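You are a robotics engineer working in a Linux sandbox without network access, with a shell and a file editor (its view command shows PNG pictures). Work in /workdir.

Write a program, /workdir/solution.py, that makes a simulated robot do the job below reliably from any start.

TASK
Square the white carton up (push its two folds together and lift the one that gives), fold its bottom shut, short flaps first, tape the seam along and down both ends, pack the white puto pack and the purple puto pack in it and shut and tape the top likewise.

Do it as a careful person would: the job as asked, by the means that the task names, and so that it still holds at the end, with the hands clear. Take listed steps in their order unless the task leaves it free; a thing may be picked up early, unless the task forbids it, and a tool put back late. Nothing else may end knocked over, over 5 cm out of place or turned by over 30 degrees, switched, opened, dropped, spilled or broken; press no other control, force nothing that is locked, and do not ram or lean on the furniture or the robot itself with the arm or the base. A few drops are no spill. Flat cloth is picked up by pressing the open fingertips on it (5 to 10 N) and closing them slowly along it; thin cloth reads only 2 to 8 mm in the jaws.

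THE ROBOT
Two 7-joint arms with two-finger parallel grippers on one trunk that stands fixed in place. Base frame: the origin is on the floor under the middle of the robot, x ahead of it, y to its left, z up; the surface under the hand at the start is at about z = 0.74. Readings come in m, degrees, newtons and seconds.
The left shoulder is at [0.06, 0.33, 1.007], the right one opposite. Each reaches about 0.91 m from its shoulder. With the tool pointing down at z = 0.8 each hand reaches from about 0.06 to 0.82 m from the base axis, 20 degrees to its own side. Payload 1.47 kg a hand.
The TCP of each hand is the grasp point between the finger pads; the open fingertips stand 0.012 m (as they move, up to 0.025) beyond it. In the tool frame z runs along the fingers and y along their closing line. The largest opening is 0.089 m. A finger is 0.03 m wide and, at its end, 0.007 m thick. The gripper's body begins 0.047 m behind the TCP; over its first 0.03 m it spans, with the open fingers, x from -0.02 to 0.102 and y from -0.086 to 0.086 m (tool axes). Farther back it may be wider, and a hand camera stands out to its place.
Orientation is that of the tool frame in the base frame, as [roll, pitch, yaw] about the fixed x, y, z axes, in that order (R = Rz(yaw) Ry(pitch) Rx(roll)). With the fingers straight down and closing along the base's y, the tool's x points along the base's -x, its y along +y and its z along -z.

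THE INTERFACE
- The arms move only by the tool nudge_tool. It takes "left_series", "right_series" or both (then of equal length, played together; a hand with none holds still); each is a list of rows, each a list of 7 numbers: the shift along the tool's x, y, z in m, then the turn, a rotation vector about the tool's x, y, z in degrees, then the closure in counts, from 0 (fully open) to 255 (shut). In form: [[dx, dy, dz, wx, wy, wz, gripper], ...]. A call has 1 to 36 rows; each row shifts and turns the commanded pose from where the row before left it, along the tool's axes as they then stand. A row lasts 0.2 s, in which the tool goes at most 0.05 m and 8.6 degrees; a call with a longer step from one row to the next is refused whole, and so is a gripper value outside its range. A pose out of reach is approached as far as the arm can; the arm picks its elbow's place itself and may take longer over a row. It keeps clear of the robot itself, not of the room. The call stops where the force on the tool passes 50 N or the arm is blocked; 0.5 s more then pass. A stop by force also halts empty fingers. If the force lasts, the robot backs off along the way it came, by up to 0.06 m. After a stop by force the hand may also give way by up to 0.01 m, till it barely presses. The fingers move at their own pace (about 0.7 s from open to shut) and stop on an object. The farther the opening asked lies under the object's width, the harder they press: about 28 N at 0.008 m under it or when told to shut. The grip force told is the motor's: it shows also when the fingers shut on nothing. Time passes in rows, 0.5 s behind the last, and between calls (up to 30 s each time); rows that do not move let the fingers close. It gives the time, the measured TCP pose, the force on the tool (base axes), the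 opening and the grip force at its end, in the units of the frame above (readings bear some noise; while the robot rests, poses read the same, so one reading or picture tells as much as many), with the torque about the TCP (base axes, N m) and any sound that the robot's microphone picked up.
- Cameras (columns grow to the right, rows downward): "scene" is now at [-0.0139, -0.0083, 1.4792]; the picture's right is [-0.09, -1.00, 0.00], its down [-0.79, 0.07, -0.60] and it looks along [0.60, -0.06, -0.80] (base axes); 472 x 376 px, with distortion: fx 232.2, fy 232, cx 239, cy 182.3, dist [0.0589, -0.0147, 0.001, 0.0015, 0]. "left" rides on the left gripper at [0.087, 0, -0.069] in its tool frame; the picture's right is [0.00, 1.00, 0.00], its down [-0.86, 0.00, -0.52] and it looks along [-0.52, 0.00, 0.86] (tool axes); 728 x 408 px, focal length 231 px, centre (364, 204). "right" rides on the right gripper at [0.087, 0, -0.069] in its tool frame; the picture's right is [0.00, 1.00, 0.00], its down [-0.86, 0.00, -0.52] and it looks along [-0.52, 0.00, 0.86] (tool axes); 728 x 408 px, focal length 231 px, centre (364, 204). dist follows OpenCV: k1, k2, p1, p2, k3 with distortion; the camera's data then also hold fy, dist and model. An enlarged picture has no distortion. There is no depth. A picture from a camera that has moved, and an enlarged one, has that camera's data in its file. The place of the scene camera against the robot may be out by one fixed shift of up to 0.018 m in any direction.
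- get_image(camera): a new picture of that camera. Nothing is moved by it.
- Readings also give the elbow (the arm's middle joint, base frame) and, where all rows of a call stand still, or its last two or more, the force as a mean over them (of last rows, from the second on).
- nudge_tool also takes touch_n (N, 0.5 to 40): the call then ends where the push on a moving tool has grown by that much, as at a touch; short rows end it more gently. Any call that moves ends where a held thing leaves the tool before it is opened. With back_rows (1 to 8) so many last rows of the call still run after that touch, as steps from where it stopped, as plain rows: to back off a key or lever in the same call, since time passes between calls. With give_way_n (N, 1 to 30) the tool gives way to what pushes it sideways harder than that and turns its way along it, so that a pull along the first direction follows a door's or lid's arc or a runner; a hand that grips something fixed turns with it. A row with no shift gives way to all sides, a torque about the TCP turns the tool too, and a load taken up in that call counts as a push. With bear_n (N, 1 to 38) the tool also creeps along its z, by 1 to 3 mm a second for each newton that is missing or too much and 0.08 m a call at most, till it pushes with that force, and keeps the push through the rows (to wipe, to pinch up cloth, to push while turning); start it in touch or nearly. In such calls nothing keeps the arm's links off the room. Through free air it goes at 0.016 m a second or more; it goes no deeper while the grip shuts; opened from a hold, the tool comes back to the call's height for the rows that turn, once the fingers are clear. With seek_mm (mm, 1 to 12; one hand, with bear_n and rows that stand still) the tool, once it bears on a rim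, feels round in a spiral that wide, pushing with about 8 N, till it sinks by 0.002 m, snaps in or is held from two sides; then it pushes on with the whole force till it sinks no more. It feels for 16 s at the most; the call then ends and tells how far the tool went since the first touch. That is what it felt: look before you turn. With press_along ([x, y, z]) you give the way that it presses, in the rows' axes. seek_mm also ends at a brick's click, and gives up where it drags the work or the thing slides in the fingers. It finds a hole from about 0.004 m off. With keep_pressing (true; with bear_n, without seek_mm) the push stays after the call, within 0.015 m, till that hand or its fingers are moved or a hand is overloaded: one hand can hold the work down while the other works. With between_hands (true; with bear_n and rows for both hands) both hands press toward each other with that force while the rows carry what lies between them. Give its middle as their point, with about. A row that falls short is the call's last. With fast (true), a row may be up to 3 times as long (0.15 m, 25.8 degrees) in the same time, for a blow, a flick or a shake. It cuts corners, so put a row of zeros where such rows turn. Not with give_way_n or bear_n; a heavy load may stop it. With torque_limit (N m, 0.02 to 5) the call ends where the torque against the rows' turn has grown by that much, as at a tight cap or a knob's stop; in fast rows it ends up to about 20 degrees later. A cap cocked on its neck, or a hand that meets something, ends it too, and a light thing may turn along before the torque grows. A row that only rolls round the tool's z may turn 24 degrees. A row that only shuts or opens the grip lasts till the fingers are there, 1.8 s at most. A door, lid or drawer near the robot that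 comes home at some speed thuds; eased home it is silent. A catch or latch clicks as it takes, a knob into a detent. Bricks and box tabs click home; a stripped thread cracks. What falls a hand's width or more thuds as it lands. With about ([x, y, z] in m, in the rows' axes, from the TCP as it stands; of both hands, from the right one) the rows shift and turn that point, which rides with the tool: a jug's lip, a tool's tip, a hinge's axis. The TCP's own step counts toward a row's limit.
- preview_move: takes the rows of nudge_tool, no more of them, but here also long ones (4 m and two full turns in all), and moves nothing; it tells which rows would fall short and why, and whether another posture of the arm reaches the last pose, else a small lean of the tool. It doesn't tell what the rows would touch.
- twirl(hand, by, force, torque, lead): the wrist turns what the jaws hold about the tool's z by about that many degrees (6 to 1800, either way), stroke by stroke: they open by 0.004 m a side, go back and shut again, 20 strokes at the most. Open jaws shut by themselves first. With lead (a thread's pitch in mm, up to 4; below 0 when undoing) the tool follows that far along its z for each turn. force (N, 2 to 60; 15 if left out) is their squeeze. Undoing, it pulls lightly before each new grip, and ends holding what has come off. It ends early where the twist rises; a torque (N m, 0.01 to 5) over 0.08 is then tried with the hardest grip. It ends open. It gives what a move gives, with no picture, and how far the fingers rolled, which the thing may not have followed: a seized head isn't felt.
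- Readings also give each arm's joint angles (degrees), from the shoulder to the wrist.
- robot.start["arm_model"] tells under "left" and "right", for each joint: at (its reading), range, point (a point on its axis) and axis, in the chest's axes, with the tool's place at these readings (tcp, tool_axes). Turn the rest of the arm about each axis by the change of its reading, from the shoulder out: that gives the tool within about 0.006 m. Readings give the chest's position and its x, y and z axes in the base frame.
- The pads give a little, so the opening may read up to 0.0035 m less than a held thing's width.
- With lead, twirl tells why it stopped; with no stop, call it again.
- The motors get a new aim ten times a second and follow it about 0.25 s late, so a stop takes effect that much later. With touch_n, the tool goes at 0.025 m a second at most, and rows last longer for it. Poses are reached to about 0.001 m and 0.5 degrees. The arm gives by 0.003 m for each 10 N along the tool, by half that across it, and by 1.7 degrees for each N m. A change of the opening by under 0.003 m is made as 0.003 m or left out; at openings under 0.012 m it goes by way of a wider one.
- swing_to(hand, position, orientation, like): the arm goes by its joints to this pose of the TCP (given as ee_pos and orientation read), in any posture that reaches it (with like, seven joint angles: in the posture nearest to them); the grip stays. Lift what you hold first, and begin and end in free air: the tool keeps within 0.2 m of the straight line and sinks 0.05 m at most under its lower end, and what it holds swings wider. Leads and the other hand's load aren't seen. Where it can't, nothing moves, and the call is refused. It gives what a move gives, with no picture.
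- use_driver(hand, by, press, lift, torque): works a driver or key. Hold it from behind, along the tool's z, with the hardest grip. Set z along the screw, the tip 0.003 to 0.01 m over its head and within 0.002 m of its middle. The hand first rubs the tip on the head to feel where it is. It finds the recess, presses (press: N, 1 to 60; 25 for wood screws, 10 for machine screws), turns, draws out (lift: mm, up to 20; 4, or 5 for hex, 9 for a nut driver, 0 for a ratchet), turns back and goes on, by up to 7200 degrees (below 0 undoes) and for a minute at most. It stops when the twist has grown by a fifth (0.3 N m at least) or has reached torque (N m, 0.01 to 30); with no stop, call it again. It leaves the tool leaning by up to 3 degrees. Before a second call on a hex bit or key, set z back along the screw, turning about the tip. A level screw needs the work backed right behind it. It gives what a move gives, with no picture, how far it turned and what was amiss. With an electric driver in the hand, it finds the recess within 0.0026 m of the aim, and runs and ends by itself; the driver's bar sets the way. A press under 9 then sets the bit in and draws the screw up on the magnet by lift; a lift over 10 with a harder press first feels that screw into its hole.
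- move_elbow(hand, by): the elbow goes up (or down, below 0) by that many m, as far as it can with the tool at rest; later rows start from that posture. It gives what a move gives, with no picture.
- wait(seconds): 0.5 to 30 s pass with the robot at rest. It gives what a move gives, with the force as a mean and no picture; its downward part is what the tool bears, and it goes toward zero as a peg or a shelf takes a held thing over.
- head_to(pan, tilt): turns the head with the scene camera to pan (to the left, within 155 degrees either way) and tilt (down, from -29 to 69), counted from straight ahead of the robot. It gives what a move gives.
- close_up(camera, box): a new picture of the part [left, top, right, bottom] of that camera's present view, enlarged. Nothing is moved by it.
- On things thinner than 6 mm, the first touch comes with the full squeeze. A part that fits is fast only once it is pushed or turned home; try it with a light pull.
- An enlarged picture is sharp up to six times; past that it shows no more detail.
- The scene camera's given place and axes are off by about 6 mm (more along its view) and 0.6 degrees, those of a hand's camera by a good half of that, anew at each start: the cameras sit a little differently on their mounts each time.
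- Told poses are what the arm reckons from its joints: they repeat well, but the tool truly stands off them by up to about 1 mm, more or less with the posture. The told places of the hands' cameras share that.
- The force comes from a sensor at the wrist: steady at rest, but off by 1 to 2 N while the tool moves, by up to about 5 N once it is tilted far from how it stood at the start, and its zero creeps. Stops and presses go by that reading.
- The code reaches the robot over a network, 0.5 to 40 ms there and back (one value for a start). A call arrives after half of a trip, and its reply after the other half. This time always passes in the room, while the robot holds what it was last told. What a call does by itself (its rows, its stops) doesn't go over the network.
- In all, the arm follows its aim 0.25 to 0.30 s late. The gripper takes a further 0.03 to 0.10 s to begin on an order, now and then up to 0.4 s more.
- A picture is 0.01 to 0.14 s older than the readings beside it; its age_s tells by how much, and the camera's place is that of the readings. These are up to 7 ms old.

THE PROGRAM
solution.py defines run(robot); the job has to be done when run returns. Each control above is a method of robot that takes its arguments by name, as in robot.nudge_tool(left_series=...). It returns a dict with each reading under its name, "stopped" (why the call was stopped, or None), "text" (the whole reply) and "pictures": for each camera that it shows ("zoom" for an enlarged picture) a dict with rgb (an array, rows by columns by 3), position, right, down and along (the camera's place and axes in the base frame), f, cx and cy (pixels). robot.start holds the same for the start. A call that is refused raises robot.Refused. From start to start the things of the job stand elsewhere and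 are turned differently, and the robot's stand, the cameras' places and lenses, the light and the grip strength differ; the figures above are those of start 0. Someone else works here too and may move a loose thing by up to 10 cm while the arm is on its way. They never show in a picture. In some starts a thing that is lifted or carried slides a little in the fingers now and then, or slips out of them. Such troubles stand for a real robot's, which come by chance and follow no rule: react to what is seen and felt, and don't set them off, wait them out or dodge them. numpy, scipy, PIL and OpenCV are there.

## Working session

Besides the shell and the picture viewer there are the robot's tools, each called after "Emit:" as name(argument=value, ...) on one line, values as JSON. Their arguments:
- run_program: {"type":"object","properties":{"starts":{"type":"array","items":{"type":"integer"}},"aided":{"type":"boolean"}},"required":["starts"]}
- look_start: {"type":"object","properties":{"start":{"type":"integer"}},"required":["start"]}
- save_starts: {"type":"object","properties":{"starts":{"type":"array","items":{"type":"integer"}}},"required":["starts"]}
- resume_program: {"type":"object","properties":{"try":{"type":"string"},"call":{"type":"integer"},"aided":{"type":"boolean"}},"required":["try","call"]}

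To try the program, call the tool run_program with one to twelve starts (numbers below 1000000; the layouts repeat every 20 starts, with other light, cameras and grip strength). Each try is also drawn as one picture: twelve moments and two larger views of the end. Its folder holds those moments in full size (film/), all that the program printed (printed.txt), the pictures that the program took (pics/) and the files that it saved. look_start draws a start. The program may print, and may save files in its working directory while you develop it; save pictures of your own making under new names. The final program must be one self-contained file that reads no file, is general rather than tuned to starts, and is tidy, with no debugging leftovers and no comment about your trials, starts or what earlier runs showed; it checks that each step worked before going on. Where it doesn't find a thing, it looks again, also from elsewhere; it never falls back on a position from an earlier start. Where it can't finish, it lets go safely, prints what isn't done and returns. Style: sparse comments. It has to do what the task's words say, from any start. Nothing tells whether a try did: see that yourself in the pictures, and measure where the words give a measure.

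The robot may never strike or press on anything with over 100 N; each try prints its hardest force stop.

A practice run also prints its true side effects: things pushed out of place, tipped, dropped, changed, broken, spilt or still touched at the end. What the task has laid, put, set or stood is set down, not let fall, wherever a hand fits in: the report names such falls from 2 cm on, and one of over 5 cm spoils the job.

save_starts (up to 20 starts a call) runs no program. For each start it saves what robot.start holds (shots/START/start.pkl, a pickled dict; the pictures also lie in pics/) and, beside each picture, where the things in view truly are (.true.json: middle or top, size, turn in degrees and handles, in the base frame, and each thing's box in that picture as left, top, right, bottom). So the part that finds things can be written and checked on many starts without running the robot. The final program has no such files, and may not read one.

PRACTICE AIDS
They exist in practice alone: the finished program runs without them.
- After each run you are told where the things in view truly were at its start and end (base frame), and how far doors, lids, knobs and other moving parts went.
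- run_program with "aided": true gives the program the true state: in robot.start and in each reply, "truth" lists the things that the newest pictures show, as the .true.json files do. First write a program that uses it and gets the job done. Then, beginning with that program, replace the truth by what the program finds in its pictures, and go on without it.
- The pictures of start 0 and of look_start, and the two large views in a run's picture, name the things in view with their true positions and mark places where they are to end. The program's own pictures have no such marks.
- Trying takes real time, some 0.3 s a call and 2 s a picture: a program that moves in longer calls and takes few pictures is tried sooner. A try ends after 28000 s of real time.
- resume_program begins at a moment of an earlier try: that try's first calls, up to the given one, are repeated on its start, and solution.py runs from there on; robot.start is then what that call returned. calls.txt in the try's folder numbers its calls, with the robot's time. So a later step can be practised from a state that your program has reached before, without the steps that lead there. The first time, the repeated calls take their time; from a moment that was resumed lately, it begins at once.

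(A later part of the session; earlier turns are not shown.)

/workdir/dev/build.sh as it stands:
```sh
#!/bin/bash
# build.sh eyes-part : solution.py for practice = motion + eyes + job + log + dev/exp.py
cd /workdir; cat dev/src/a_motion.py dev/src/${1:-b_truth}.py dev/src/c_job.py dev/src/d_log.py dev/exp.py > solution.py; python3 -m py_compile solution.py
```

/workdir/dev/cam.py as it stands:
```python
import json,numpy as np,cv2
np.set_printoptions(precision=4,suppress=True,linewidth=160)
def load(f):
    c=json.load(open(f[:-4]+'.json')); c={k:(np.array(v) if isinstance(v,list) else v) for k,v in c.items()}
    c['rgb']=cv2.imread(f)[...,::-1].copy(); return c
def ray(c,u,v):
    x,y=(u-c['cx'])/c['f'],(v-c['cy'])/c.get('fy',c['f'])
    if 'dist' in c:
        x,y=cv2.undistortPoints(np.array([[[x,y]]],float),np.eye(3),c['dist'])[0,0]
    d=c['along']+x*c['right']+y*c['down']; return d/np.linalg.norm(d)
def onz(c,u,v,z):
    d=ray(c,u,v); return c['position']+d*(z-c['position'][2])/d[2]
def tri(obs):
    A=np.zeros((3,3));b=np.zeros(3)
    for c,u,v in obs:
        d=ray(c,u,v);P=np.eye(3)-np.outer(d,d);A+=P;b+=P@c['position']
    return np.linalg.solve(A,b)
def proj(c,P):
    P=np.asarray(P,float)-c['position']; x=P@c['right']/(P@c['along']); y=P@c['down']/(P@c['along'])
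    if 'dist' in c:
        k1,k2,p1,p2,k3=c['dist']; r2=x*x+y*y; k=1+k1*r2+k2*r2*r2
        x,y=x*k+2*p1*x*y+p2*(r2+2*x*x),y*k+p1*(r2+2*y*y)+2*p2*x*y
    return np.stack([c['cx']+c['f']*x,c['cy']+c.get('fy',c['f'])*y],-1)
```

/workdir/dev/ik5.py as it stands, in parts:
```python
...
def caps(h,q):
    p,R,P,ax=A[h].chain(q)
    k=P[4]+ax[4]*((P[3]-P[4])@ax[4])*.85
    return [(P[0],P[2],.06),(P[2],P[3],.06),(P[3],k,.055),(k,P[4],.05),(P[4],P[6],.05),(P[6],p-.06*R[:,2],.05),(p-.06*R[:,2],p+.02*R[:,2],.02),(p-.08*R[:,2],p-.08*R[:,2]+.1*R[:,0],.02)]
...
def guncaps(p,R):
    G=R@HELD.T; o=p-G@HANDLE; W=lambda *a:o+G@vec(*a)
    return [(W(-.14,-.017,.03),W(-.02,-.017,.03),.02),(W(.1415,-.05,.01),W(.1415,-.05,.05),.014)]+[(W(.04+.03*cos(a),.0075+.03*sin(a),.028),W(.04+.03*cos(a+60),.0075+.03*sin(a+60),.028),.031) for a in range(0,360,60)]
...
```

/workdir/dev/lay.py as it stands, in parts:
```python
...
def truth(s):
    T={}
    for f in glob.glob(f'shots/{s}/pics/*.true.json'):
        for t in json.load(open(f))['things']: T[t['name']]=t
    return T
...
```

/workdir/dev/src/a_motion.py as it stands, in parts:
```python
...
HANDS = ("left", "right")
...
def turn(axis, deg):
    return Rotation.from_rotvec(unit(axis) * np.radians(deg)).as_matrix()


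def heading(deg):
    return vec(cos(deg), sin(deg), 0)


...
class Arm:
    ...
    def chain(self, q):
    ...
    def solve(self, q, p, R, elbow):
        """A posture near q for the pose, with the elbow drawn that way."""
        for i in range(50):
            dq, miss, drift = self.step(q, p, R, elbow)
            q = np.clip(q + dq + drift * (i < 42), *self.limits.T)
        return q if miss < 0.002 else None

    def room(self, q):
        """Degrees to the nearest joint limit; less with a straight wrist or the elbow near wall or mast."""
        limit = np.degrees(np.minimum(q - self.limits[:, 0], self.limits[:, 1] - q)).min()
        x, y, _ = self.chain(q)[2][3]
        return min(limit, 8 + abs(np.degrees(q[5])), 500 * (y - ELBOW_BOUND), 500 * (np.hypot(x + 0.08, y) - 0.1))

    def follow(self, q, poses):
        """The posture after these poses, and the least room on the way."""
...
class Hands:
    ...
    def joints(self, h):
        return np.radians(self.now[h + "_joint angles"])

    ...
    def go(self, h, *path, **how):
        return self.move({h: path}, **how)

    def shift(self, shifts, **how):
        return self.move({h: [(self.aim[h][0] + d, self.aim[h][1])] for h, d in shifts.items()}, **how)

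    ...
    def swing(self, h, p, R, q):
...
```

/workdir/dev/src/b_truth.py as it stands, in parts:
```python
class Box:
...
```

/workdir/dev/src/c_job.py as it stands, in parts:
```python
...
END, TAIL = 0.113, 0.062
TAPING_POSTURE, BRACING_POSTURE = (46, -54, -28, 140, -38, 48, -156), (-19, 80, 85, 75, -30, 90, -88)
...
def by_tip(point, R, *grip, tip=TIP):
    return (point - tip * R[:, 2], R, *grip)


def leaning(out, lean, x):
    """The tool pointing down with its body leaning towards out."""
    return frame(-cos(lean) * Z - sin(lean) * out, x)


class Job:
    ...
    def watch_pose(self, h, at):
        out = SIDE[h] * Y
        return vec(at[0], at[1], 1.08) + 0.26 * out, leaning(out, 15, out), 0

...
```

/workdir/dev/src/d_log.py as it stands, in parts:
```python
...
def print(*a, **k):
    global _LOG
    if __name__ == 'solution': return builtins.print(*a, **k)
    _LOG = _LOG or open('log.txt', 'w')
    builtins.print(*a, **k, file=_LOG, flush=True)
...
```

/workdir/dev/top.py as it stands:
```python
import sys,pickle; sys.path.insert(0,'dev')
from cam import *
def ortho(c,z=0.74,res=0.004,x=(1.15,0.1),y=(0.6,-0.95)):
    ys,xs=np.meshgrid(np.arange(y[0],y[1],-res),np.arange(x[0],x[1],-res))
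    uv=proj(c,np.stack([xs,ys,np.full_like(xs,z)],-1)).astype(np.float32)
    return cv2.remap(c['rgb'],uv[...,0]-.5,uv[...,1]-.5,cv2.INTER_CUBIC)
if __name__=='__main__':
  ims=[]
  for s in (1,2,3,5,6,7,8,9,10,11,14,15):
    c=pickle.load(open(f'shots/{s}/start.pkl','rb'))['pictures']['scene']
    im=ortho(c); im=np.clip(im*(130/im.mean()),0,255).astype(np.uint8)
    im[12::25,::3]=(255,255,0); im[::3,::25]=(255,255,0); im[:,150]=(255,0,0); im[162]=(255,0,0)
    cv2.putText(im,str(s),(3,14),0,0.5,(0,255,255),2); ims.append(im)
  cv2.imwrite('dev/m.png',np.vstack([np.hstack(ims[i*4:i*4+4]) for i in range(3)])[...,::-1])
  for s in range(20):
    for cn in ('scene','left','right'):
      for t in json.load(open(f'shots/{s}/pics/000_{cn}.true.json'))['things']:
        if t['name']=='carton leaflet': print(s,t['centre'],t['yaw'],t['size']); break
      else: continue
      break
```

```bash
cd /workdir; cat > dev/ik9.py <<'E'
import sys,itertools; sys.path.insert(0,'/workdir/dev')
from ik5 import *
def dists(a,b):
    s=np.linspace(0,1,14)[:,None]; o=[]
    for i,(p,q,r) in enumerate(a):
        for j,(u,v,w) in enumerate(b):
            o.append((round(float(np.linalg.norm((p+s*(q-p))[:,None]-(u+s*(v-u))[None],axis=2).min()-r-w),3),i,j))
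    return sorted(o)
def setup(c,yaw,st):
    j=Job.__new__(Job); j.box=Box(c,yaw,st); return j.box,j.roller_at
def right(gun,last):
    start=gun(-END-.035,.06,-2); q=A['right'].solve(np.radians(TAPING_POSTURE),*start,0*Z)
    return A['right'].follow(q,[gun(-.13,-.06,-2),gun(-.055,.012,-2),gun(-.01,.012,14),gun(.04,.01,32),gun(.1,.01,50),last])
def left(box,az,lean=54,far=.04,side=.01,el=.2,roll=0):
    out=heading(az); R=leaning(out,lean,-out)@turn(Z,roll)
    hold=by_tip(box.face+far*box.far+side*box.left+.013*Z,R,255)
    return A['left'].solve(np.radians(BRACING_POSTURE),*hold[:2],Y+el*Z)
if __name__=='__main__':
  for c,yaw,g in (((.4805,-.1035),12,(END+.026,-.05,51.1)),((.404,-.0995),11,(END+.012,-.03,49))):
    box,gun=setup(c,yaw,'inverted'); qr,m=right(gun,gun(*g)); ql=left(box,np.interp(c[0],(.4,.48),(40,54)))
    print(np.degrees(qr).round(),m,np.degrees(ql).round()); print(dists(caps('left',ql),caps('right',qr))[:5])
    print(A['left'].chain(ql)[2].round(3)[[0,3,4,6]].tolist(),A['right'].chain(qr)[2].round(3)[[0,3,4,6]].tolist())
E
python3 dev/ik9.py
```

```text
[  66.   33.   12.   80.  -66.   93. -124.] 15.911018919797339 [-23.  74.  83.  81. -20.  71. -81.]
[(0.059, 1, 4), (0.059, 1, 5), (0.061, 3, 5), (0.064, 2, 4), (0.064, 2, 5)]
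[[0.06, 0.33, 1.007], [0.342, 0.39, 1.081], [0.59, 0.142, 1.079], [0.6, 0.029, 1.032]] [[0.06, -0.33, 1.007], [0.134, -0.139, 1.223], [0.212, 0.198, 1.162], [0.306, 0.225, 1.087]]
[  58.   28.   30.   86.  -68.  103. -118.] 18.33628285931288 [-23.  73.  84.  88. -18.  76. -86.]
[(0.083, 0, 4), (0.083, 0, 5), (0.099, 1, 4), (0.099, 1, 5), (0.1, 3, 6)]
[[0.06, 0.33, 1.007], [0.339, 0.393, 1.09], [0.561, 0.121, 1.085], [0.548, 0.01, 1.032]] [[0.06, -0.33, 1.007], [0.133, -0.164, 1.243], [0.151, 0.184, 1.196], [0.239, 0.21, 1.114]]
```

```bash
cd /workdir; cat > dev/exp.py <<'E'


@guarded
def run(robot):
    j=Job(robot); H=j.hands
    j.box=Box((.4805,-.1035),12,'inverted'); gun=j.roller_at
    H.go('right',gun(END+.016,.009,50),gun(END+.026,0,50),step=.01)
    def probe(name):
        print(name,'q',*[np.degrees(H.joints(h)).round(1).tolist() for h in HANDS])
        for z in (0,-.03,-.07):
            p=[gun(END+.026,z,50)]+[gun(END+.026,z,t) for t in range(52,81,2)]
            rows,_=H.rows({'right':p},1,90)
            r=robot.preview_move(right_series=rows['right']); print('   ',z,r['text'][:230].replace('\n',' '))
    probe('start')
    H.now=robot.move_elbow(hand='left',by=.08); probe('left up')
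    H.now=robot.move_elbow(hand='left',by=-.16); probe('left down')
    H.now=robot.move_elbow(hand='right',by=.05); probe('right up')
    H.now=robot.move_elbow(hand='right',by=-.12); probe('right down')
E
dev/build.sh
```

```text
(no output)
```

Emit:
resume_program(try="049_start6", call=167)

```text
start 6: the program ran to its end; ended at 300 s after 20 calls; force stops 0; side effects: cake carton back bottom is still touched; tape gun is still touched; picture: runs/054_start6/film.png
truly, at the start (base frame, m): white carton middle [0.516, -0.015, 0.741], turned -90.0 degrees; white puto pack middle [0.546, 0.17, 0.762], turned -2.0 degrees; white carton inside top [0.471, -0.015, 0.818], turned -90.0 degrees; purple puto pack middle [0.616, 0.321, 0.762], turned -161.0 degrees; white carton back bottom flap middle [0.428, -0.165, 0.75], turned to 0.0 degrees (shut 90.0, open 0.0); white carton back wall middle [0.516, -0.165, 0.75], turned to 178.0 degrees (shut 90.0, open 0.0); white carton front bottom flap middle [0.428, -0.015, 0.741], turned to 0.0 degrees (shut 90.0, open 0.0); white carton back top flap middle [0.604, -0.165, 0.75], turned to 0.0 degrees (shut 90.0, open 0.0); white carton left bottom flap middle [0.431, 0.02, 0.748], turned to 0.0 degrees (shut 90.0, open 0.0); white carton left wall middle [0.516, 0.02, 0.748], turned to 2.0 degrees (shut 90.0, open 0.0); white carton front top flap middle [0.604, -0.015, 0.741], turned to 0.0 degrees (shut 90.0, open 0.0); white carton left top flap middle [0.601, 0.02, 0.748], turned to 0.0 degrees (shut 90.0, open 0.0); red tape gun middle [0.54, -0.416, 0.769], turned 10.0 degrees
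truly, at the end (base frame, m): white carton middle [0.404, -0.12, 0.865], turned -78.0 degrees; white puto pack middle [0.447, 0.34, 0.762], turned 0.0 degrees; white carton inside top [0.479, -0.104, 0.91], turned -78.0 degrees; purple puto pack middle [0.447, 0.48, 0.762], turned -180.0 degrees; white carton back bottom flap middle [0.517, -0.096, 0.916], turned to 88.6 degrees (shut 90.0, open 0.0); white carton left bottom flap middle [0.464, -0.032, 0.912], turned to 89.6 degrees (shut 90.0, open 0.0); white carton back wall middle [0.554, -0.088, 0.865], turned to 90.1 degrees (shut 90.0, open 0.0); red tape gun middle [0.436, 0.105, 1.047], turned -78.0 degrees; white carton front bottom flap middle [0.442, -0.112, 0.916], turned to 88.7 degrees (shut 90.0, open 0.0); white carton right bottom flap middle [0.494, -0.176, 0.912], turned to 89.6 degrees (shut 90.0, open 0.0); white carton left wall middle [0.457, 0.005, 0.865], turned to 89.9 degrees (shut 90.0, open 0.0); white carton right wall middle [0.502, -0.213, 0.865], turned to 89.9 degrees (shut 90.0, open 0.0); white carton left top flap middle [0.457, 0.005, 0.781], turned to -0.0 degrees (shut 90.0, open 0.0); white carton front top flap middle [0.405, -0.12, 0.778], turned to 0.7 degrees (shut 90.0, open 0.0); carton leaflet middle [0.885, -0.09, 0.873], turned -90.0 degrees
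truly, parts that move: white carton back bottom flap turns from 90 (shut) to 0 (open) degrees: 0 at the start, 0 to 88.6 on the way, 88.6 at the end; white carton back wall turns from 90 (shut) to 0 (open) degrees: 178 at the start, 90.1 to 178 on the way, 90.1 at the end; white carton front bottom flap turns from 90 (shut) to 0 (open) degrees: 0 at the start, 0 to 88.7 on the way, 88.7 at the end; white carton back top flap turns from 90 (shut) to 0 (open) degrees: 0 at the start, 0 to 0 on the way, 0 at the end; white carton left bottom flap turns from 90 (shut) to 0 (open) degrees: 0 at the start, 0 to 89.6 on the way, 89.6 at the end; white carton left wall turns from 90 (shut) to 0 (open) degrees: 2 at the start, 2 to 89.9 on the way, 89.9 at the end; white carton front top flap turns from 90 (shut) to 0 (open) degrees: 0 at the start, -0.2 to 0.9 on the way, 0.7 at the end; white carton left top flap turns from 90 (shut) to 0 (open) degrees: 0 at the start, 0 to 0 on the way, -0 at the end
```

```bash
cd /workdir; cut -c1-260 $(ls -d runs/* | tail -1)/log.txt
```

```text
294 r[0.425 0.162 1.071] F[-0.2 0.1 -5.4]  
start q [-22.2, 71.8, 80.6, 81.5, -16.3, 69.7, -83.2] [65.8, 30.5, 12.1, 76.5, -65.5, 95.1, -128.6]
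    0 right hand would fall short: row 7, 8, 9, 10, 11, 12, 13, 14, 15, 16 (row 7: the arm would meet the other arm; short by 0.007 m and 2.0 degrees; no clear posture reaches the last pose from here; it does with the tool turned by [-1
    -0.03 right hand would fall short: row 4, 5, 6, 7, 8, 9, 10, 11, 12, 13, 14, 15, 16 (row 4: the arm would meet the other arm; short by 0.006 m and 2.0 degrees; no clear posture reaches the last pose from here; it does with the tool turn
    -0.07 right hand would fall short: row 1, 2, 3, 4, 5, 6, 7, 8, 9, 10, 11, 12, 13, 14, 15, 16 (row 1: the arm would meet the other arm; short by 0.009 m and 0.0 degrees; no clear posture reaches the last pose from here; it does with the 
left up q [-15.6, 55.0, 60.9, 81.6, 8.9, 68.7, -97.9] [65.8, 30.5, 12.1, 76.5, -65.6, 95.1, -128.6]
    0 right hand would fall short: row 3, 4, 5, 6, 7, 8, 9, 10, 11, 12, 13, 14, 15, 16 (row 3: the arm would meet the other arm; short by 0.007 m and 2.0 degrees; no clear posture reaches the last pose from here; it does with the tool t
    -0.03 right hand would fall short: row 3, 4, 5, 6, 7, 8, 9, 10, 11, 12, 13, 14, 15, 16 (row 3: the arm would meet the other arm; short by 0.007 m and 2.0 degrees; no clear posture reaches the last pose from here; it does with the tool t
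    -0.07 right hand would fall short: row 1, 2, 3, 4, 5, 6, 7, 8, 9, 10, 11, 12, 13, 14, 15, 16 (row 1: the arm would meet the other arm; short by 0.025 m and 0.0 degrees; no clear posture reaches the last pose from here; it does with the 
left down q [-21.4, 92.8, 102.1, 79.5, -44.7, 79.9, -68.6] [65.8, 30.5, 12.1, 76.5, -65.5, 95.1, -128.6]
    0 right hand would fall short: row 9, 10, 11, 12, 13, 14, 15, 16 (row 9: the arm would meet the other arm; short by 0.004 m and 1.0 degrees; no clear posture reaches the last pose from here)
    -0.03 right hand would fall short: row 7, 8, 9, 10, 11, 12, 13, 14, 15, 16 (row 7: the arm would meet the other arm; short by 0.007 m and 2.0 degrees; no clear posture reaches the last pose from here; it does with the tool turned by [-1
    -0.07 right hand would fall short: row 4, 5, 6, 7, 8, 9, 10, 11, 12, 13, 14, 15, 16 (row 4: the arm would meet the other arm; short by 0.009 m and 3.0 degrees; no clear posture reaches the last pose from here; it does with the tool turn
right up q [-21.4, 92.8, 102.1, 79.4, -44.7, 80.0, -68.7] [65.8, 30.5, 12.1, 76.5, -65.5, 95.1, -128.6]
    0 right hand would fall short: row 9, 10, 11, 12, 13, 14, 15, 16 (row 9: the arm would meet the other arm; short by 0.004 m and 1.0 degrees; no clear posture reaches the last pose from here)
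    -0.03 right hand would fall short: row 7, 8, 9, 10, 11, 12, 13, 14, 15, 16 (row 7: the arm would meet the other arm; short by 0.007 m and 2.0 degrees; no clear posture reaches the last pose from here; it does with the tool turned by [-1
    -0.07 right hand would fall short: row 4, 5, 6, 7, 8, 9, 10, 11, 12, 13, 14, 15, 16 (row 4: the arm would meet the other arm; short by 0.009 m and 3.0 degrees; no clear posture reaches the last pose from here; it does with the tool turn
right down q [-21.4, 92.8, 102.0, 79.4, -44.7, 80.0, -68.7] [31.2, 69.7, 97.4, 78.3, -131.5, 138.6, -134.2]
    0 right hand would fall short: row 9, 10, 11, 12, 13, 14, 15, 16 (row 9: the arm would meet the other arm; short by 0.004 m and 1.0 degrees; no clear posture reaches the last pose from here)
    -0.03 right hand would fall short: row 7, 8, 9, 10, 11, 12, 13, 14, 15, 16 (row 7: the arm would meet the other arm; short by 0.007 m and 2.0 degrees; no clear posture reaches the last pose from here; it does with the tool turned by [-1
    -0.07 right hand would fall short: row 4, 5, 6, 7, 8, 9, 10, 11, 12, 13, 14, 15, 16 (row 4: the arm would meet the other arm; short by 0.009 m and 3.0 degrees; no clear posture reaches the last pose from here; it does with the tool turn
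```

```bash
cd /workdir; cat > dev/ik10.py <<'E'
from ik9 import *
box,gun=setup((.4805,-.1035),12,'inverted')
q0=np.radians([65.8,30.5,12.1,76.5,-65.5,95.1,-128.6])
L={'s':[-22.2,71.8,80.6,81.5,-16.3,69.7,-83.2],'u':[-15.6,55,60.9,81.6,8.9,68.7,-97.9],'d':[-21.4,92.8,102.1,79.5,-44.7,79.9,-68.6]}
def seg(a,b,c,d):
    s=np.linspace(0,1,30)[:,None]; D=np.linalg.norm((a+s*(b-a))[:,None]-(c+s*(d-c))[None],axis=2); i=np.unravel_index(D.argmin(),D.shape); return round(float(D.min()),3),round(i[0]/29,1),round(i[1]/29,1)
for k,z,t in (('s',0,60),('s',-.03,54),('s',-.05,51.1),('s',-.061,50),('u',0,52),('u',-.03,52),('u',-.045,50),('d',0,65),('d',-.03,60),('d',-.07,53)):
    qr=A['right'].follow(q0,[gun(END+.026,z,t)])[0]; ql=np.radians(L[k])
    p,R,P,ax=A['right'].chain(qr); _,_,Q,bx=A['left'].chain(ql)
    print(k,z,t,dists(caps('left',ql),caps('right',qr))[:3],'el',seg(Q[3]-.1*bx[3],Q[3]+.1*bx[3],p-.3*R[:,2],p-.1*R[:,2]),'up',seg(Q[0],Q[3],p-.3*R[:,2],p-.1*R[:,2]),'fore',seg(Q[3],Q[4],p-.3*R[:,2],p-.1*R[:,2]))
E
cd dev; python3 ik10.py
```

```text
s 0 60 [(0.029, 1, 4), (0.029, 1, 5), (0.034, 2, 4)] el (0.117, np.float64(0.1), np.float64(0.5)) up (0.101, np.float64(0.6), np.float64(0.3)) fore (0.111, np.float64(0.3), np.float64(1.0))
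s -0.03 54 [(0.047, 1, 4), (0.047, 1, 5), (0.052, 2, 4)] el (0.131, np.float64(0.1), np.float64(0.4)) up (0.118, np.float64(0.6), np.float64(0.3)) fore (0.122, np.float64(0.3), np.float64(1.0))
s -0.05 51.1 [(0.057, 1, 4), (0.057, 1, 5), (0.06, 3, 5)] el (0.141, np.float64(0.0), np.float64(0.3)) up (0.124, np.float64(0.6), np.float64(0.2)) fore (0.128, np.float64(0.4), np.float64(1.0))
s -0.061 50 [(0.061, 1, 4), (0.061, 1, 5), (0.064, 3, 5)] el (0.146, np.float64(0.1), np.float64(0.3)) up (0.124, np.float64(0.6), np.float64(0.2)) fore (0.132, np.float64(0.4), np.float64(1.0))
u 0 52 [(0.018, 1, 4), (0.018, 1, 5), (0.023, 2, 4)] el (0.077, np.float64(0.0), np.float64(0.3)) up (0.101, np.float64(0.8), np.float64(0.3)) fore (0.098, np.float64(0.3), np.float64(1.0))
u -0.03 52 [(0.026, 1, 4), (0.026, 1, 5), (0.031, 2, 4)] el (0.097, np.float64(0.1), np.float64(0.3)) up (0.087, np.float64(0.7), np.float64(0.2)) fore (0.109, np.float64(0.3), np.float64(1.0))
u -0.045 50 [(0.036, 1, 4), (0.036, 1, 5), (0.041, 2, 4)] el (0.103, np.float64(0.1), np.float64(0.2)) up (0.092, np.float64(0.7), np.float64(0.2)) fore (0.116, np.float64(0.4), np.float64(1.0))
d 0 65 [(0.04, 1, 4), (0.04, 1, 5), (0.045, 2, 4)] el (0.142, np.float64(0.2), np.float64(0.7)) up (0.11, np.float64(0.5), np.float64(0.3)) fore (0.121, np.float64(0.3), np.float64(1.0))
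d -0.03 60 [(0.048, 1, 4), (0.048, 1, 5), (0.053, 2, 4)] el (0.152, np.float64(0.3), np.float64(0.7)) up (0.117, np.float64(0.5), np.float64(0.3)) fore (0.124, np.float64(0.3), np.float64(1.0))
d -0.07 53 [(0.063, 1, 4), (0.063, 1, 5), (0.063, 3, 5)] el (0.171, np.float64(0.3), np.float64(0.6)) up (0.13, np.float64(0.4), np.float64(0.1)) fore (0.133, np.float64(0.3), np.float64(1.0))
```

```bash
cd /workdir; cat > dev/exp.py <<'E'


@guarded
def run(robot):
    import re
    j=Job(robot); H=j.hands; gun=j.roller_at
    H.shift({h:(1.12-H.aim[h][0][2])*Z for h in HANDS})
    A=H.arms
    for st,wx,wy,yaw in (('upright',.40,-.10,11),('upright',.48,-.10,11),('upright',.48,-.14,11),('upright',.48,-.10,0),('upright',.48,-.10,22),('upright',.40,-.14,11),('upright',.40,-.10,0),('inverted',.40,-.10,11)):
        box=j.box=Box((wx,wy),yaw,st)
        start=gun(-END-.035,.1,-2); q=A['right'].solve(np.radians(TAPING_POSTURE),*start,0*Z)
        safe=gun(0.0,.03,35)
        H.swing('left',*j.watch_pose('left',(.42,0))[:2],A['left'].solve(np.radians([0,0,0,110,0,70,110]),*j.watch_pose('left',(.42,0))[:2],Z))
        H.swing('right',*safe,A['right'].follow(q,[safe])[0])
        for az,lean,side,el in ((47,54,.01,.2),(47,54,.01,-.5),(65,54,.01,-.2),(47,68,.01,-.2),(47,54,.05,-.2),(47,40,.01,-.2)):
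            out=heading(az); R=leaning(out,lean,-out)
            hold=by_tip(box.face+.04*box.far+side*box.left+.013*Z,R)
            ql=A['left'].solve(np.radians(BRACING_POSTURE),*hold,Y+el*Z)
            try: H.swing('left',*hold,ql)
            except Exception as e: print('RES',st,wx,wy,yaw,az,lean,side,el,'noswing',str(e)[:80]); continue
            p=[gun(END+.016-.06,.0,50)]+[gun(END+.016-.06+.005*i,-.062,50) for i in range(30)]
            rows,_=H.rows({'right':p},1,90)
            t=robot.preview_move(right_series=rows['right'])['text']; m=re.search(r'\(row (\d+): ([^;]*)',t)
            print('RES',st,wx,wy,yaw,'|',az,lean,side,el,np.degrees(H.joints('left')).round().astype(int).tolist(),'margin',(round(-.06+.005*(int(m[1])-3),3),m[2][-14:]) if m else 'free')
E
dev/build.sh
```

```text
(no output)
```

Emit:
run_program(starts=[6], aided=true)

```text
start 6: the program ran to its end; ended at 131 s after 113 calls; force stops 0; side effects: none; picture: runs/055_start6/film.png
truly, at the start (base frame, m): white carton middle [0.516, -0.015, 0.741], turned -90.0 degrees; white puto pack middle [0.546, 0.17, 0.762], turned -2.0 degrees; white carton inside top [0.471, -0.015, 0.818], turned -90.0 degrees; purple puto pack middle [0.616, 0.321, 0.762], turned -161.0 degrees; white carton back bottom flap middle [0.428, -0.165, 0.75], turned to 0.0 degrees (shut 90.0, open 0.0); white carton back wall middle [0.516, -0.165, 0.75], turned to 178.0 degrees (shut 90.0, open 0.0); white carton front bottom flap middle [0.428, -0.015, 0.741], turned to 0.0 degrees (shut 90.0, open 0.0); white carton back top flap middle [0.604, -0.165, 0.75], turned to 0.0 degrees (shut 90.0, open 0.0); white carton left bottom flap middle [0.431, 0.02, 0.748], turned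 to 0.0 degrees (shut 90.0, open 0.0); white carton left wall middle [0.516, 0.02, 0.748], turned to 2.0 degrees (shut 90.0, open 0.0); white carton front top flap middle [0.604, -0.015, 0.741], turned to 0.0 degrees (shut 90.0, open 0.0); white carton left top flap middle [0.601, 0.02, 0.748], turned to 0.0 degrees (shut 90.0, open 0.0); red tape gun middle [0.54, -0.416, 0.769], turned 10.0 degrees
truly, at the end (base frame, m): white carton middle [0.516, -0.015, 0.741], turned -90.0 degrees; white puto pack middle [0.546, 0.17, 0.762], turned -2.0 degrees; white carton inside top [0.471, -0.015, 0.818], turned -90.0 degrees; purple puto pack middle [0.616, 0.321, 0.762], turned -161.0 degrees; white carton front bottom flap middle [0.428, -0.015, 0.741], turned to 0.0 degrees (shut 90.0, open 0.0); white carton back bottom flap middle [0.428, -0.165, 0.75], turned to 0.0 degrees (shut 90.0, open 0.0); white carton left bottom flap middle [0.431, 0.02, 0.748], turned to 0.0 degrees (shut 90.0, open 0.0); white carton back wall middle [0.516, -0.165, 0.75], turned to 178.0 degrees (shut 90.0, open 0.0); white carton left wall middle [0.516, 0.02, 0.748], turned to 2.0 degrees (shut 90.0, open 0.0); white carton front top flap middle [0.604, -0.015, 0.741], turned to 0.0 degrees (shut 90.0, open 0.0); white carton left top flap middle [0.601, 0.02, 0.748], turned to 0.0 degrees (shut 90.0, open 0.0); white carton back top flap middle [0.604, -0.165, 0.75], turned to 0.0 degrees (shut 90.0, open 0.0); red tape gun middle [0.54, -0.416, 0.769], turned 10.0 degrees; carton leaflet middle [0.885, -0.09, 0.873], turned -90.0 degrees
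truly, parts that move: white carton back bottom flap turns from 90 (shut) to 0 (open) degrees: 0 at the start, 0 to 0 on the way, 0 at the end; white carton back wall turns from 90 (shut) to 0 (open) degrees: 178 at the start, 178 to 178 on the way, 178 at the end; white carton front bottom flap turns from 90 (shut) to 0 (open) degrees: 0 at the start, 0 to 0 on the way, 0 at the end; white carton back top flap turns from 90 (shut) to 0 (open) degrees: 0 at the start, 0 to 0 on the way, 0 at the end; white carton left bottom flap turns from 90 (shut) to 0 (open) degrees: 0 at the start, 0 to 0 on the way, 0 at the end; white carton left wall turns from 90 (shut) to 0 (open) degrees: 2 at the start, 2 to 2 on the way, 2 at the end; white carton front top flap turns from 90 (shut) to 0 (open) degrees: 0 at the start, 0 to 0 on the way, 0 at the end; white carton left top flap turns from 90 (shut) to 0 (open) degrees: 0 at the start, 0 to 0 on the way, 0 at the end
```

```bash
cd /workdir; grep -a "RES\|Error\|Trouble" $(ls -d runs/* | tail -1)/log.txt | cut -c5-150
```

```text
upright 0.4 -0.1 11 | 47 54 0.01 0.2 [-28, 78, 80, 98, -24, 63, -84] margin (-0.065, ' the other arm')
upright 0.4 -0.1 11 | 47 54 0.01 -0.5 [-28, 105, 101, 96, -55, 79, -67] margin (-0.065, ' the other arm')
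upright 0.4 -0.1 11 | 65 54 0.01 -0.2 [-39, 99, 91, 114, -58, 56, -52] margin (-0.065, ' the other arm')
upright 0.4 -0.1 11 | 47 68 0.01 -0.2 [-30, 104, 93, 93, -38, 73, -79] margin (-0.065, ' the other arm')
upright 0.4 -0.1 11 | 47 54 0.05 -0.2 [-36, 100, 96, 102, -48, 77, -70] margin (-0.065, ' the other arm')
upright 0.4 -0.1 11 | 47 40 0.01 -0.2 [-26, 91, 96, 98, -55, 77, -64] margin (-0.065, ' the other arm')
upright 0.48 -0.1 11 | 47 54 0.01 0.2 [-17, 79, 78, 74, -21, 75, -90] margin (-0.04, ' the other arm')
upright 0.48 -0.1 11 | 47 54 0.01 -0.5 [-15, 103, 107, 71, -55, 90, -76] margin (-0.025, ' the other arm')
upright 0.48 -0.1 11 | 65 54 0.01 -0.2 [-31, 97, 93, 95, -51, 63, -62] margin (-0.01, ' the other arm')
upright 0.48 -0.1 11 | 47 68 0.01 -0.2 [-16, 102, 98, 66, -36, 86, -86] margin (-0.03, ' the other arm')
upright 0.48 -0.1 11 | 47 54 0.05 -0.2 [-25, 96, 97, 79, -45, 85, -79] margin (-0.02, ' the other arm')
upright 0.48 -0.1 11 | 47 40 0.01 -0.2 [-16, 89, 96, 76, -52, 84, -73] margin (-0.04, ' the other arm')
upright 0.48 -0.14 11 | 47 54 0.01 0.2 [-9, 80, 76, 66, -20, 76, -90] margin (-0.01, ' the other arm')
upright 0.48 -0.14 11 | 47 54 0.01 -0.5 [-8, 102, 108, 64, -55, 89, -76] margin (-0.005, ' the other arm')
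upright 0.48 -0.14 11 | 65 54 0.01 -0.2 [-25, 97, 93, 90, -52, 61, -60] margin (0.015, ' the other arm')
upright 0.48 -0.14 11 | 47 68 0.01 -0.2 [-9, 99, 96, 59, -33, 84, -87] margin (-0.005, ' the other arm')
upright 0.48 -0.14 11 | 47 54 0.05 -0.2 [-19, 94, 94, 75, -42, 82, -80] margin (0.005, ' the other arm')
upright 0.48 -0.14 11 | 47 40 0.01 -0.2 [-9, 89, 95, 70, -52, 83, -73] margin (-0.015, ' the other arm')
upright 0.48 -0.1 0 | 47 54 0.01 0.2 [-15, 79, 76, 71, -20, 76, -91] margin (-0.015, ' the other arm')
upright 0.48 -0.1 0 | 47 54 0.01 -0.5 [-14, 102, 107, 69, -55, 90, -76] margin (-0.005, ' the other arm')
upright 0.48 -0.1 0 | 65 54 0.01 -0.2 [-29, 97, 93, 93, -51, 63, -62] margin (0.015, ' the other arm')
upright 0.48 -0.1 0 | 47 68 0.01 -0.2 [-15, 99, 95, 64, -33, 85, -87] margin (0.015, ' the other arm')
upright 0.48 -0.1 0 | 47 54 0.05 -0.2 [-22, 96, 97, 76, -44, 85, -80] margin (0.03, ' the other arm')
upright 0.48 -0.1 0 | 47 40 0.01 -0.2 [-15, 89, 96, 74, -52, 84, -74] margin (-0.005, ' the other arm')
upright 0.48 -0.1 22 | 47 54 0.01 0.2 [-19, 79, 78, 76, -22, 75, -90] margin (-0.02, ' the other arm')
upright 0.48 -0.1 22 | 47 54 0.01 -0.5 [-17, 103, 107, 73, -55, 89, -76] margin (-0.005, ' the other arm')
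upright 0.48 -0.1 22 | 65 54 0.01 -0.2 [-33, 97, 93, 96, -51, 63, -62] margin (-0.005, ' the other arm')
upright 0.48 -0.1 22 | 47 68 0.01 -0.2 [-19, 100, 96, 69, -34, 84, -86] margin (-0.005, ' the other arm')
upright 0.48 -0.1 22 | 47 54 0.05 -0.2 [-27, 98, 97, 84, -46, 84, -77] margin (-0.005, ' the other arm')
upright 0.48 -0.1 22 | 47 40 0.01 -0.2 [-18, 89, 96, 78, -52, 84, -73] margin (-0.015, ' the other arm')
upright 0.4 -0.14 11 | 47 54 0.01 0.2 [-21, 78, 80, 93, -24, 62, -83] margin (-0.04, ' the other arm')
upright 0.4 -0.14 11 | 47 54 0.01 -0.5 [-20, 104, 102, 90, -55, 78, -67] margin (-0.025, ' the other arm')
upright 0.4 -0.14 11 | 65 54 0.01 -0.2 [-32, 100, 92, 109, -60, 55, -50] margin (-0.025, ' the other arm')
upright 0.4 -0.14 11 | 47 68 0.01 -0.2 [-23, 102, 92, 89, -36, 70, -80] margin (-0.025, ' the other arm')
upright 0.4 -0.14 11 | 47 54 0.05 -0.2 [-30, 97, 94, 98, -47, 72, -70] margin (-0.025, ' the other arm')
upright 0.4 -0.14 11 | 47 40 0.01 -0.2 [-19, 91, 96, 92, -56, 76, -62] margin (-0.035, ' the other arm')
upright 0.4 -0.1 0 | 47 54 0.01 0.2 [-26, 78, 80, 97, -24, 63, -84] margin (-0.065, ' the other arm')
upright 0.4 -0.1 0 | 47 54 0.01 -0.5 [-26, 105, 101, 94, -55, 80, -68] margin (-0.055, ' the other arm')
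upright 0.4 -0.1 0 | 65 54 0.01 -0.2 [-38, 99, 91, 112, -58, 56, -52] margin (-0.035, ' the other arm')
upright 0.4 -0.1 0 | 47 68 0.01 -0.2 [-28, 104, 94, 91, -38, 74, -79] margin (-0.05, ' the other arm')
upright 0.4 -0.1 0 | 47 54 0.05 -0.2 [-33, 99, 96, 99, -47, 77, -72] margin (-0.045, ' the other arm')
upright 0.4 -0.1 0 | 47 40 0.01 -0.2 [-24, 91, 96, 96, -55, 77, -63] margin (-0.065, ' the other arm')
inverted 0.4 -0.1 11 | 47 54 0.01 0.2 [-29, 72, 85, 97, -18, 67, -81] margin (-0.01, ' the other arm')
inverted 0.4 -0.1 11 | 47 54 0.01 -0.5 [-25, 101, 108, 94, -52, 84, -62] margin (0.045, ' the other arm')
inverted 0.4 -0.1 11 | 65 54 0.01 -0.2 [-38, 92, 98, 112, -50, 58, -50] margin (0.055, ' the other arm')
inverted 0.4 -0.1 11 | 47 68 0.01 -0.2 [-30, 95, 96, 94, -30, 73, -76] margin (0.045, ' the other arm')
inverted 0.4 -0.1 11 | 47 54 0.05 -0.2 [-34, 93, 101, 101, -42, 79, -67] margin (0.05, ' the other arm')
inverted 0.4 -0.1 11 | 47 40 0.01 -0.2 [-25, 83, 100, 95, -47, 80, -62] margin (0.005, ' the other arm')
```

```bash
cd /workdir; cat dev/lay.py | head -40; python3 - <<'E'
import sys; sys.path.insert(0,'dev')
from lay import truth
for s in range(20):
    T=truth(s); f=lambda n:(*[round(v,2) for v in T[n]['centre'][:2]],round(T[n]['yaw'])) if n in T else None
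    print(s,'leaf',f('carton leaflet'),'flat',f('white carton'),'gun',f('red tape gun'),'w',f('white puto pack'),'p',f('purple puto pack'))
print([ (k,v.get('size')) for k,v in truth(6).items()][:30])
E
```

```text
import sys,pickle,json,glob; sys.path.insert(0,'dev')
from cam import *
from top import ortho
def truth(s):
    T={}
    for f in glob.glob(f'shots/{s}/pics/*.true.json'):
        for t in json.load(open(f))['things']: T[t['name']]=t
    return T
if __name__=='__main__':
  ims=[]; res=0.004; x=(1.05,0.1); y=(0.75,-0.85)
  for s in range(20):
    T=truth(s); I=T.get('white carton inside')
    c=pickle.load(open(f'shots/{s}/start.pkl','rb'))['pictures']['scene']
    im=ortho(c,res=res,x=x,y=y); im=np.clip(im*(120/im.mean()),0,255).astype(np.uint8)
    px=lambda p:(int((y[0]-p[1])/res),int((x[0]-p[0])/res))
    def box(p,yaw,a,b,col):
        e=np.array([np.cos(np.radians(yaw)),np.sin(np.radians(yaw))]); n=np.array([-e[1],e[0]])
        cv2.polylines(im,[np.array([px(np.array(p[:2])+i*e+j*n) for i,j in ((a[0],b[0]),(a[1],b[0]),(a[1],b[1]),(a[0],b[1]))])],True,col)
    lw=T.get('white carton left wall'); bw=T.get('white carton back wall')
    if lw and bw:
        d=np.array(bw['centre'])-lw['centre']; yaw=np.degrees(np.arctan2(d[1],d[0])); box(lw['centre'],yaw,(-.075,.297),(-.125,.125),(255,0,255))
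        print(s,np.round(np.array(lw['centre'])+d*0.111/0.185,3)[:2],round(yaw))
    for n in ('white puto pack','purple puto pack'): box(T[n]['centre'],T[n]['yaw'],(-.098,.098),(-.028,.028),(0,255,255))
    if 'red tape gun' in T: box(T['red tape gun']['centre'],T['red tape gun']['yaw'],(-.154,.154),(-.063,.063),(255,0,0))
    im[12::25,::5]=(255,255,0); im[::5,12::25]=(255,255,0); im[::2,187]=(255,0,0); im[137,::2]=(255,0,0)
    cv2.putText(im,str(s),(3,14),0,0.5,(0,255,255),2); ims.append(im)
  cv2.imwrite('dev/m.png',np.vstack([np.hstack(ims[i*4:i*4+4]) for i in range(5)])[...,::-1])
0 leaf None flat (0.48, -0.15, -102) gun (0.6, -0.45, 28) w (0.53, 0.06, -4) p (0.61, 0.18, -11)
1 leaf None flat (0.46, -0.1, -73) gun None w (0.42, 0.09, 13) p (0.54, 0.22, -20)
2 leaf (0.71, -0.23, -88) flat (0.41, -0.24, -117) gun (0.48, -0.55, 9) w (0.47, -0.04, -7) p (0.38, 0.12, 143)
3 leaf (0.73, -0.09, -90) flat (0.37, -0.01, -90) gun None w (0.42, 0.16, 0) p (0.38, 0.32, 57)
4 leaf None flat (0.5, -0.06, -114) gun (0.54, -0.43, 27) w (0.55, 0.2, 14) p (0.47, 0.31, 10)
5 leaf (0.75, -0.16, -89) flat (0.36, -0.17, -100) gun None w (0.52, 0.03, -173) p (0.36, 0.17, -153)
6 leaf None flat (0.52, -0.01, -90) gun (0.54, -0.42, 10) w (0.55, 0.17, -2) p (0.62, 0.32, -161)
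7 leaf (0.83, 0.04, -92) flat (0.54, -0.05, -103) gun (0.58, -0.46, 16) w (0.48, 0.16, 176) p (0.48, 0.32, -67)
8 leaf None flat (0.47, -0.13, -65) gun (0.48, -0.49, -3) w (0.54, 0.06, -7) p (0.46, 0.2, 15)
9 leaf None flat (0.58, -0.17, -84) gun (0.62, -0.57, -5) w (0.57, 0.01, -11) p (0.51, 0.17, 20)
10 leaf None flat None gun (0.55, -0.41, -3) w (0.54, 0.16, 176) p (0.61, 0.26, 13)
11 leaf (0.71, -0.13, -74) flat (0.4, -0.13, -111) gun (0.49, -0.55, 20) w (0.43, 0.08, 158) p (0.46, 0.22, 163)
12 leaf (0.71, -0.19, -92) flat (0.4, -0.14, -100) gun None w (0.42, 0.05, -3) p (0.47, 0.23, 129)
13 leaf (0.82, -0.12, -105) flat (0.43, -0.07, -116) gun (0.5, -0.4, 14) w (0.49, 0.13, -14) p (0.54, 0.29, -27)
14 leaf (0.76, -0.11, -102) flat None gun (0.38, -0.61, 16) w (0.5, -0.01, -31) p (0.39, 0.12, -1)
15 leaf None flat None gun None w (0.56, 0.1, 3) p (0.62, 0.25, 173)
16 leaf None flat (0.52, -0.07, -90) gun (0.54, -0.47, 10) w (0.55, 0.12, -2) p (0.49, 0.25, -7)
17 leaf (0.82, -0.27, -106) flat (0.53, -0.18, -102) gun (0.49, -0.54, 18) w (0.49, 0.01, -5) p (0.46, 0.17, -60)
18 leaf (0.75, -0.05, -99) flat (0.47, -0.07, -91) gun (0.55, -0.5, 9) w (0.5, 0.11, -165) p (0.51, 0.26, -28)
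19 leaf None flat None gun (0.53, -0.49, 16) w (0.6, 0.13, 2) p (0.53, 0.26, 164)
[('white carton', [0.22, 0.1, 0.003]), ('white puto pack', [0.196, 0.056, 0.045]), ('white carton inside', [0.208, 0.138]), ('purple puto pack', [0.196, 0.056, 0.045]), ('white carton back bottom flap', None), ('white carton back wall', None), ('white carton front bottom flap', None), ('white carton back top flap', None), ('white carton left bottom flap', None), ('white carton left wall', None), ('white carton front top flap', None), ('white carton left top flap', None), ('red tape gun', [0.307, 0.125, 0.058])]
```

```bash
cd /workdir; python3 - <<'E'
s=open('dev/exp.py').read()
import re
a=s.index("for st,wx,wy,yaw in"); b=s.index("\n",a)
s=s[:a]+"for st,wx,wy,yaw in (('upright',.44,-.16,0),('upright',.44,-.16,6),('upright',.44,-.16,-6),('upright',.50,-.14,0),('inverted',.44,-.16,0),('inverted',.50,-.14,0)):"+s[b:]
a=s.index("for az,lean,side,el in"); b=s.index("\n",a)
s=s[:a]+"for az,lean,side,el in ((50,54,.05,-.2),(57,54,.04,-.2),(57,60,.04,-.4),(65,54,.01,-.4),(65,54,.04,-.4),(57,46,.04,-.4)):"+s[b:]
s=s.replace("'margin',","'room',round(A['right'].follow(q,[gun(-END-.03,-.062,-2),gun(-.055,.012,-2),gun(.04,.01,32),gun(.12,0,50),gun(.13,-.062,50),gun(.15,-.062,34)])[1]),round(A['left'].room(ql)),'margin',")
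open('dev/exp.py','w').write(s)
E
dev/build.sh; cat > dev/ik11.py <<'E'
from ik9 import *
box,gun=setup((.44,-.16),0,'upright')
for az,lean,side,el in ((50,54,.05,-.2),(57,54,.04,-.2),(57,60,.04,-.4),(65,54,.01,-.4),(65,54,.04,-.4),(57,46,.04,-.4)):
    ql=left(box,az,lean,.04,side,el); c=caps('left',ql)
    print(az,lean,side,el,[dists(c,guncaps(*gun(*g)))[0] for g in ((.1,.01,50),(.125,-.062,50),(.13,-.062,36),(.15,.03,34))],'far',max(max(a[0],b[0])+r for a,b,r in c).round(3),'low',min(min(a[2],b[2])-r for a,b,r in c[:4]).round(3))
E
cd dev; python3 ik11.py
```

```text
50 54 0.05 -0.2 [(0.01, 5, 2), (0.008, 5, 2), (0.002, 5, 2), (0.022, 5, 1)] far 0.625 low 0.905
57 54 0.04 -0.2 [(0.006, 5, 2), (0.004, 5, 2), (-0.004, 5, 2), (0.02, 5, 1)] far 0.607 low 0.898
57 60 0.04 -0.4 [(0.01, 5, 2), (0.005, 5, 2), (-0.002, 5, 2), (0.017, 5, 1)] far 0.612 low 0.846
65 54 0.01 -0.4 [(0.002, 5, 2), (0.001, 3, 0), (-0.002, 5, 2), (0.013, 5, 2)] far 0.59 low 0.845
65 54 0.04 -0.4 [(-0.003, 5, 2), (-0.005, 5, 2), (-0.013, 5, 2), (0.008, 5, 2)] far 0.59 low 0.844
57 46 0.04 -0.4 [(-0.0, 5, 2), (0.005, 5, 2), (-0.005, 5, 2), (0.013, 5, 2)] far 0.6 low 0.868
```

Emit:
run_program(starts=[6], aided=true)

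```text
start 6: the program ran to its end; ended at 89 s after 85 calls; force stops 0; side effects: none; picture: runs/056_start6/film.png
truly, at the start (base frame, m): white carton middle [0.516, -0.015, 0.741], turned -90.0 degrees; white puto pack middle [0.546, 0.17, 0.762], turned -2.0 degrees; white carton inside top [0.471, -0.015, 0.818], turned -90.0 degrees; purple puto pack middle [0.616, 0.321, 0.762], turned -161.0 degrees; white carton back bottom flap middle [0.428, -0.165, 0.75], turned to 0.0 degrees (shut 90.0, open 0.0); white carton back wall middle [0.516, -0.165, 0.75], turned to 178.0 degrees (shut 90.0, open 0.0); white carton front bottom flap middle [0.428, -0.015, 0.741], turned to 0.0 degrees (shut 90.0, open 0.0); white carton back top flap middle [0.604, -0.165, 0.75], turned to 0.0 degrees (shut 90.0, open 0.0); white carton left bottom flap middle [0.431, 0.02, 0.748], turned to 0.0 degrees (shut 90.0, open 0.0); white carton left wall middle [0.516, 0.02, 0.748], turned to 2.0 degrees (shut 90.0, open 0.0); white carton front top flap middle [0.604, -0.015, 0.741], turned to 0.0 degrees (shut 90.0, open 0.0); white carton left top flap middle [0.601, 0.02, 0.748], turned to 0.0 degrees (shut 90.0, open 0.0); red tape gun middle [0.54, -0.416, 0.769], turned 10.0 degrees
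truly, at the end (base frame, m): white carton middle [0.516, -0.015, 0.741], turned -90.0 degrees; white puto pack middle [0.546, 0.17, 0.762], turned -2.0 degrees; white carton inside top [0.471, -0.015, 0.818], turned -90.0 degrees; purple puto pack middle [0.616, 0.321, 0.762], turned -161.0 degrees; white carton back wall middle [0.516, -0.165, 0.75], turned to 178.0 degrees (shut 90.0, open 0.0); white carton back top flap middle [0.604, -0.165, 0.75], turned to 0.0 degrees (shut 90.0, open 0.0); white carton front top flap middle [0.604, -0.015, 0.741], turned to 0.0 degrees (shut 90.0, open 0.0); white carton left wall middle [0.516, 0.02, 0.748], turned to 2.0 degrees (shut 90.0, open 0.0); white carton left top flap middle [0.601, 0.02, 0.748], turned to 0.0 degrees (shut 90.0, open 0.0); white carton back bottom flap middle [0.428, -0.165, 0.75], turned to 0.0 degrees (shut 90.0, open 0.0); white carton front bottom flap middle [0.428, -0.015, 0.741], turned to 0.0 degrees (shut 90.0, open 0.0); white carton left bottom flap middle [0.431, 0.02, 0.748], turned to 0.0 degrees (shut 90.0, open 0.0); carton leaflet middle [0.885, -0.09, 0.873], turned -90.0 degrees; red tape gun middle [0.54, -0.416, 0.769], turned 10.0 degrees
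truly, parts that move: white carton back bottom flap turns from 90 (shut) to 0 (open) degrees: 0 at the start, 0 to 0 on the way, 0 at the end; white carton back wall turns from 90 (shut) to 0 (open) degrees: 178 at the start, 178 to 178 on the way, 178 at the end; white carton front bottom flap turns from 90 (shut) to 0 (open) degrees: 0 at the start, 0 to 0 on the way, 0 at the end; white carton back top flap turns from 90 (shut) to 0 (open) degrees: 0 at the start, 0 to 0 on the way, 0 at the end; white carton left bottom flap turns from 90 (shut) to 0 (open) degrees: 0 at the start, 0 to 0 on the way, 0 at the end; white carton left wall turns from 90 (shut) to 0 (open) degrees: 2 at the start, 2 to 2 on the way, 2 at the end; white carton front top flap turns from 90 (shut) to 0 (open) degrees: 0 at the start, 0 to 0 on the way, 0 at the end; white carton left top flap turns from 90 (shut) to 0 (open) degrees: 0 at the start, 0 to 0 on the way, 0 at the end
```

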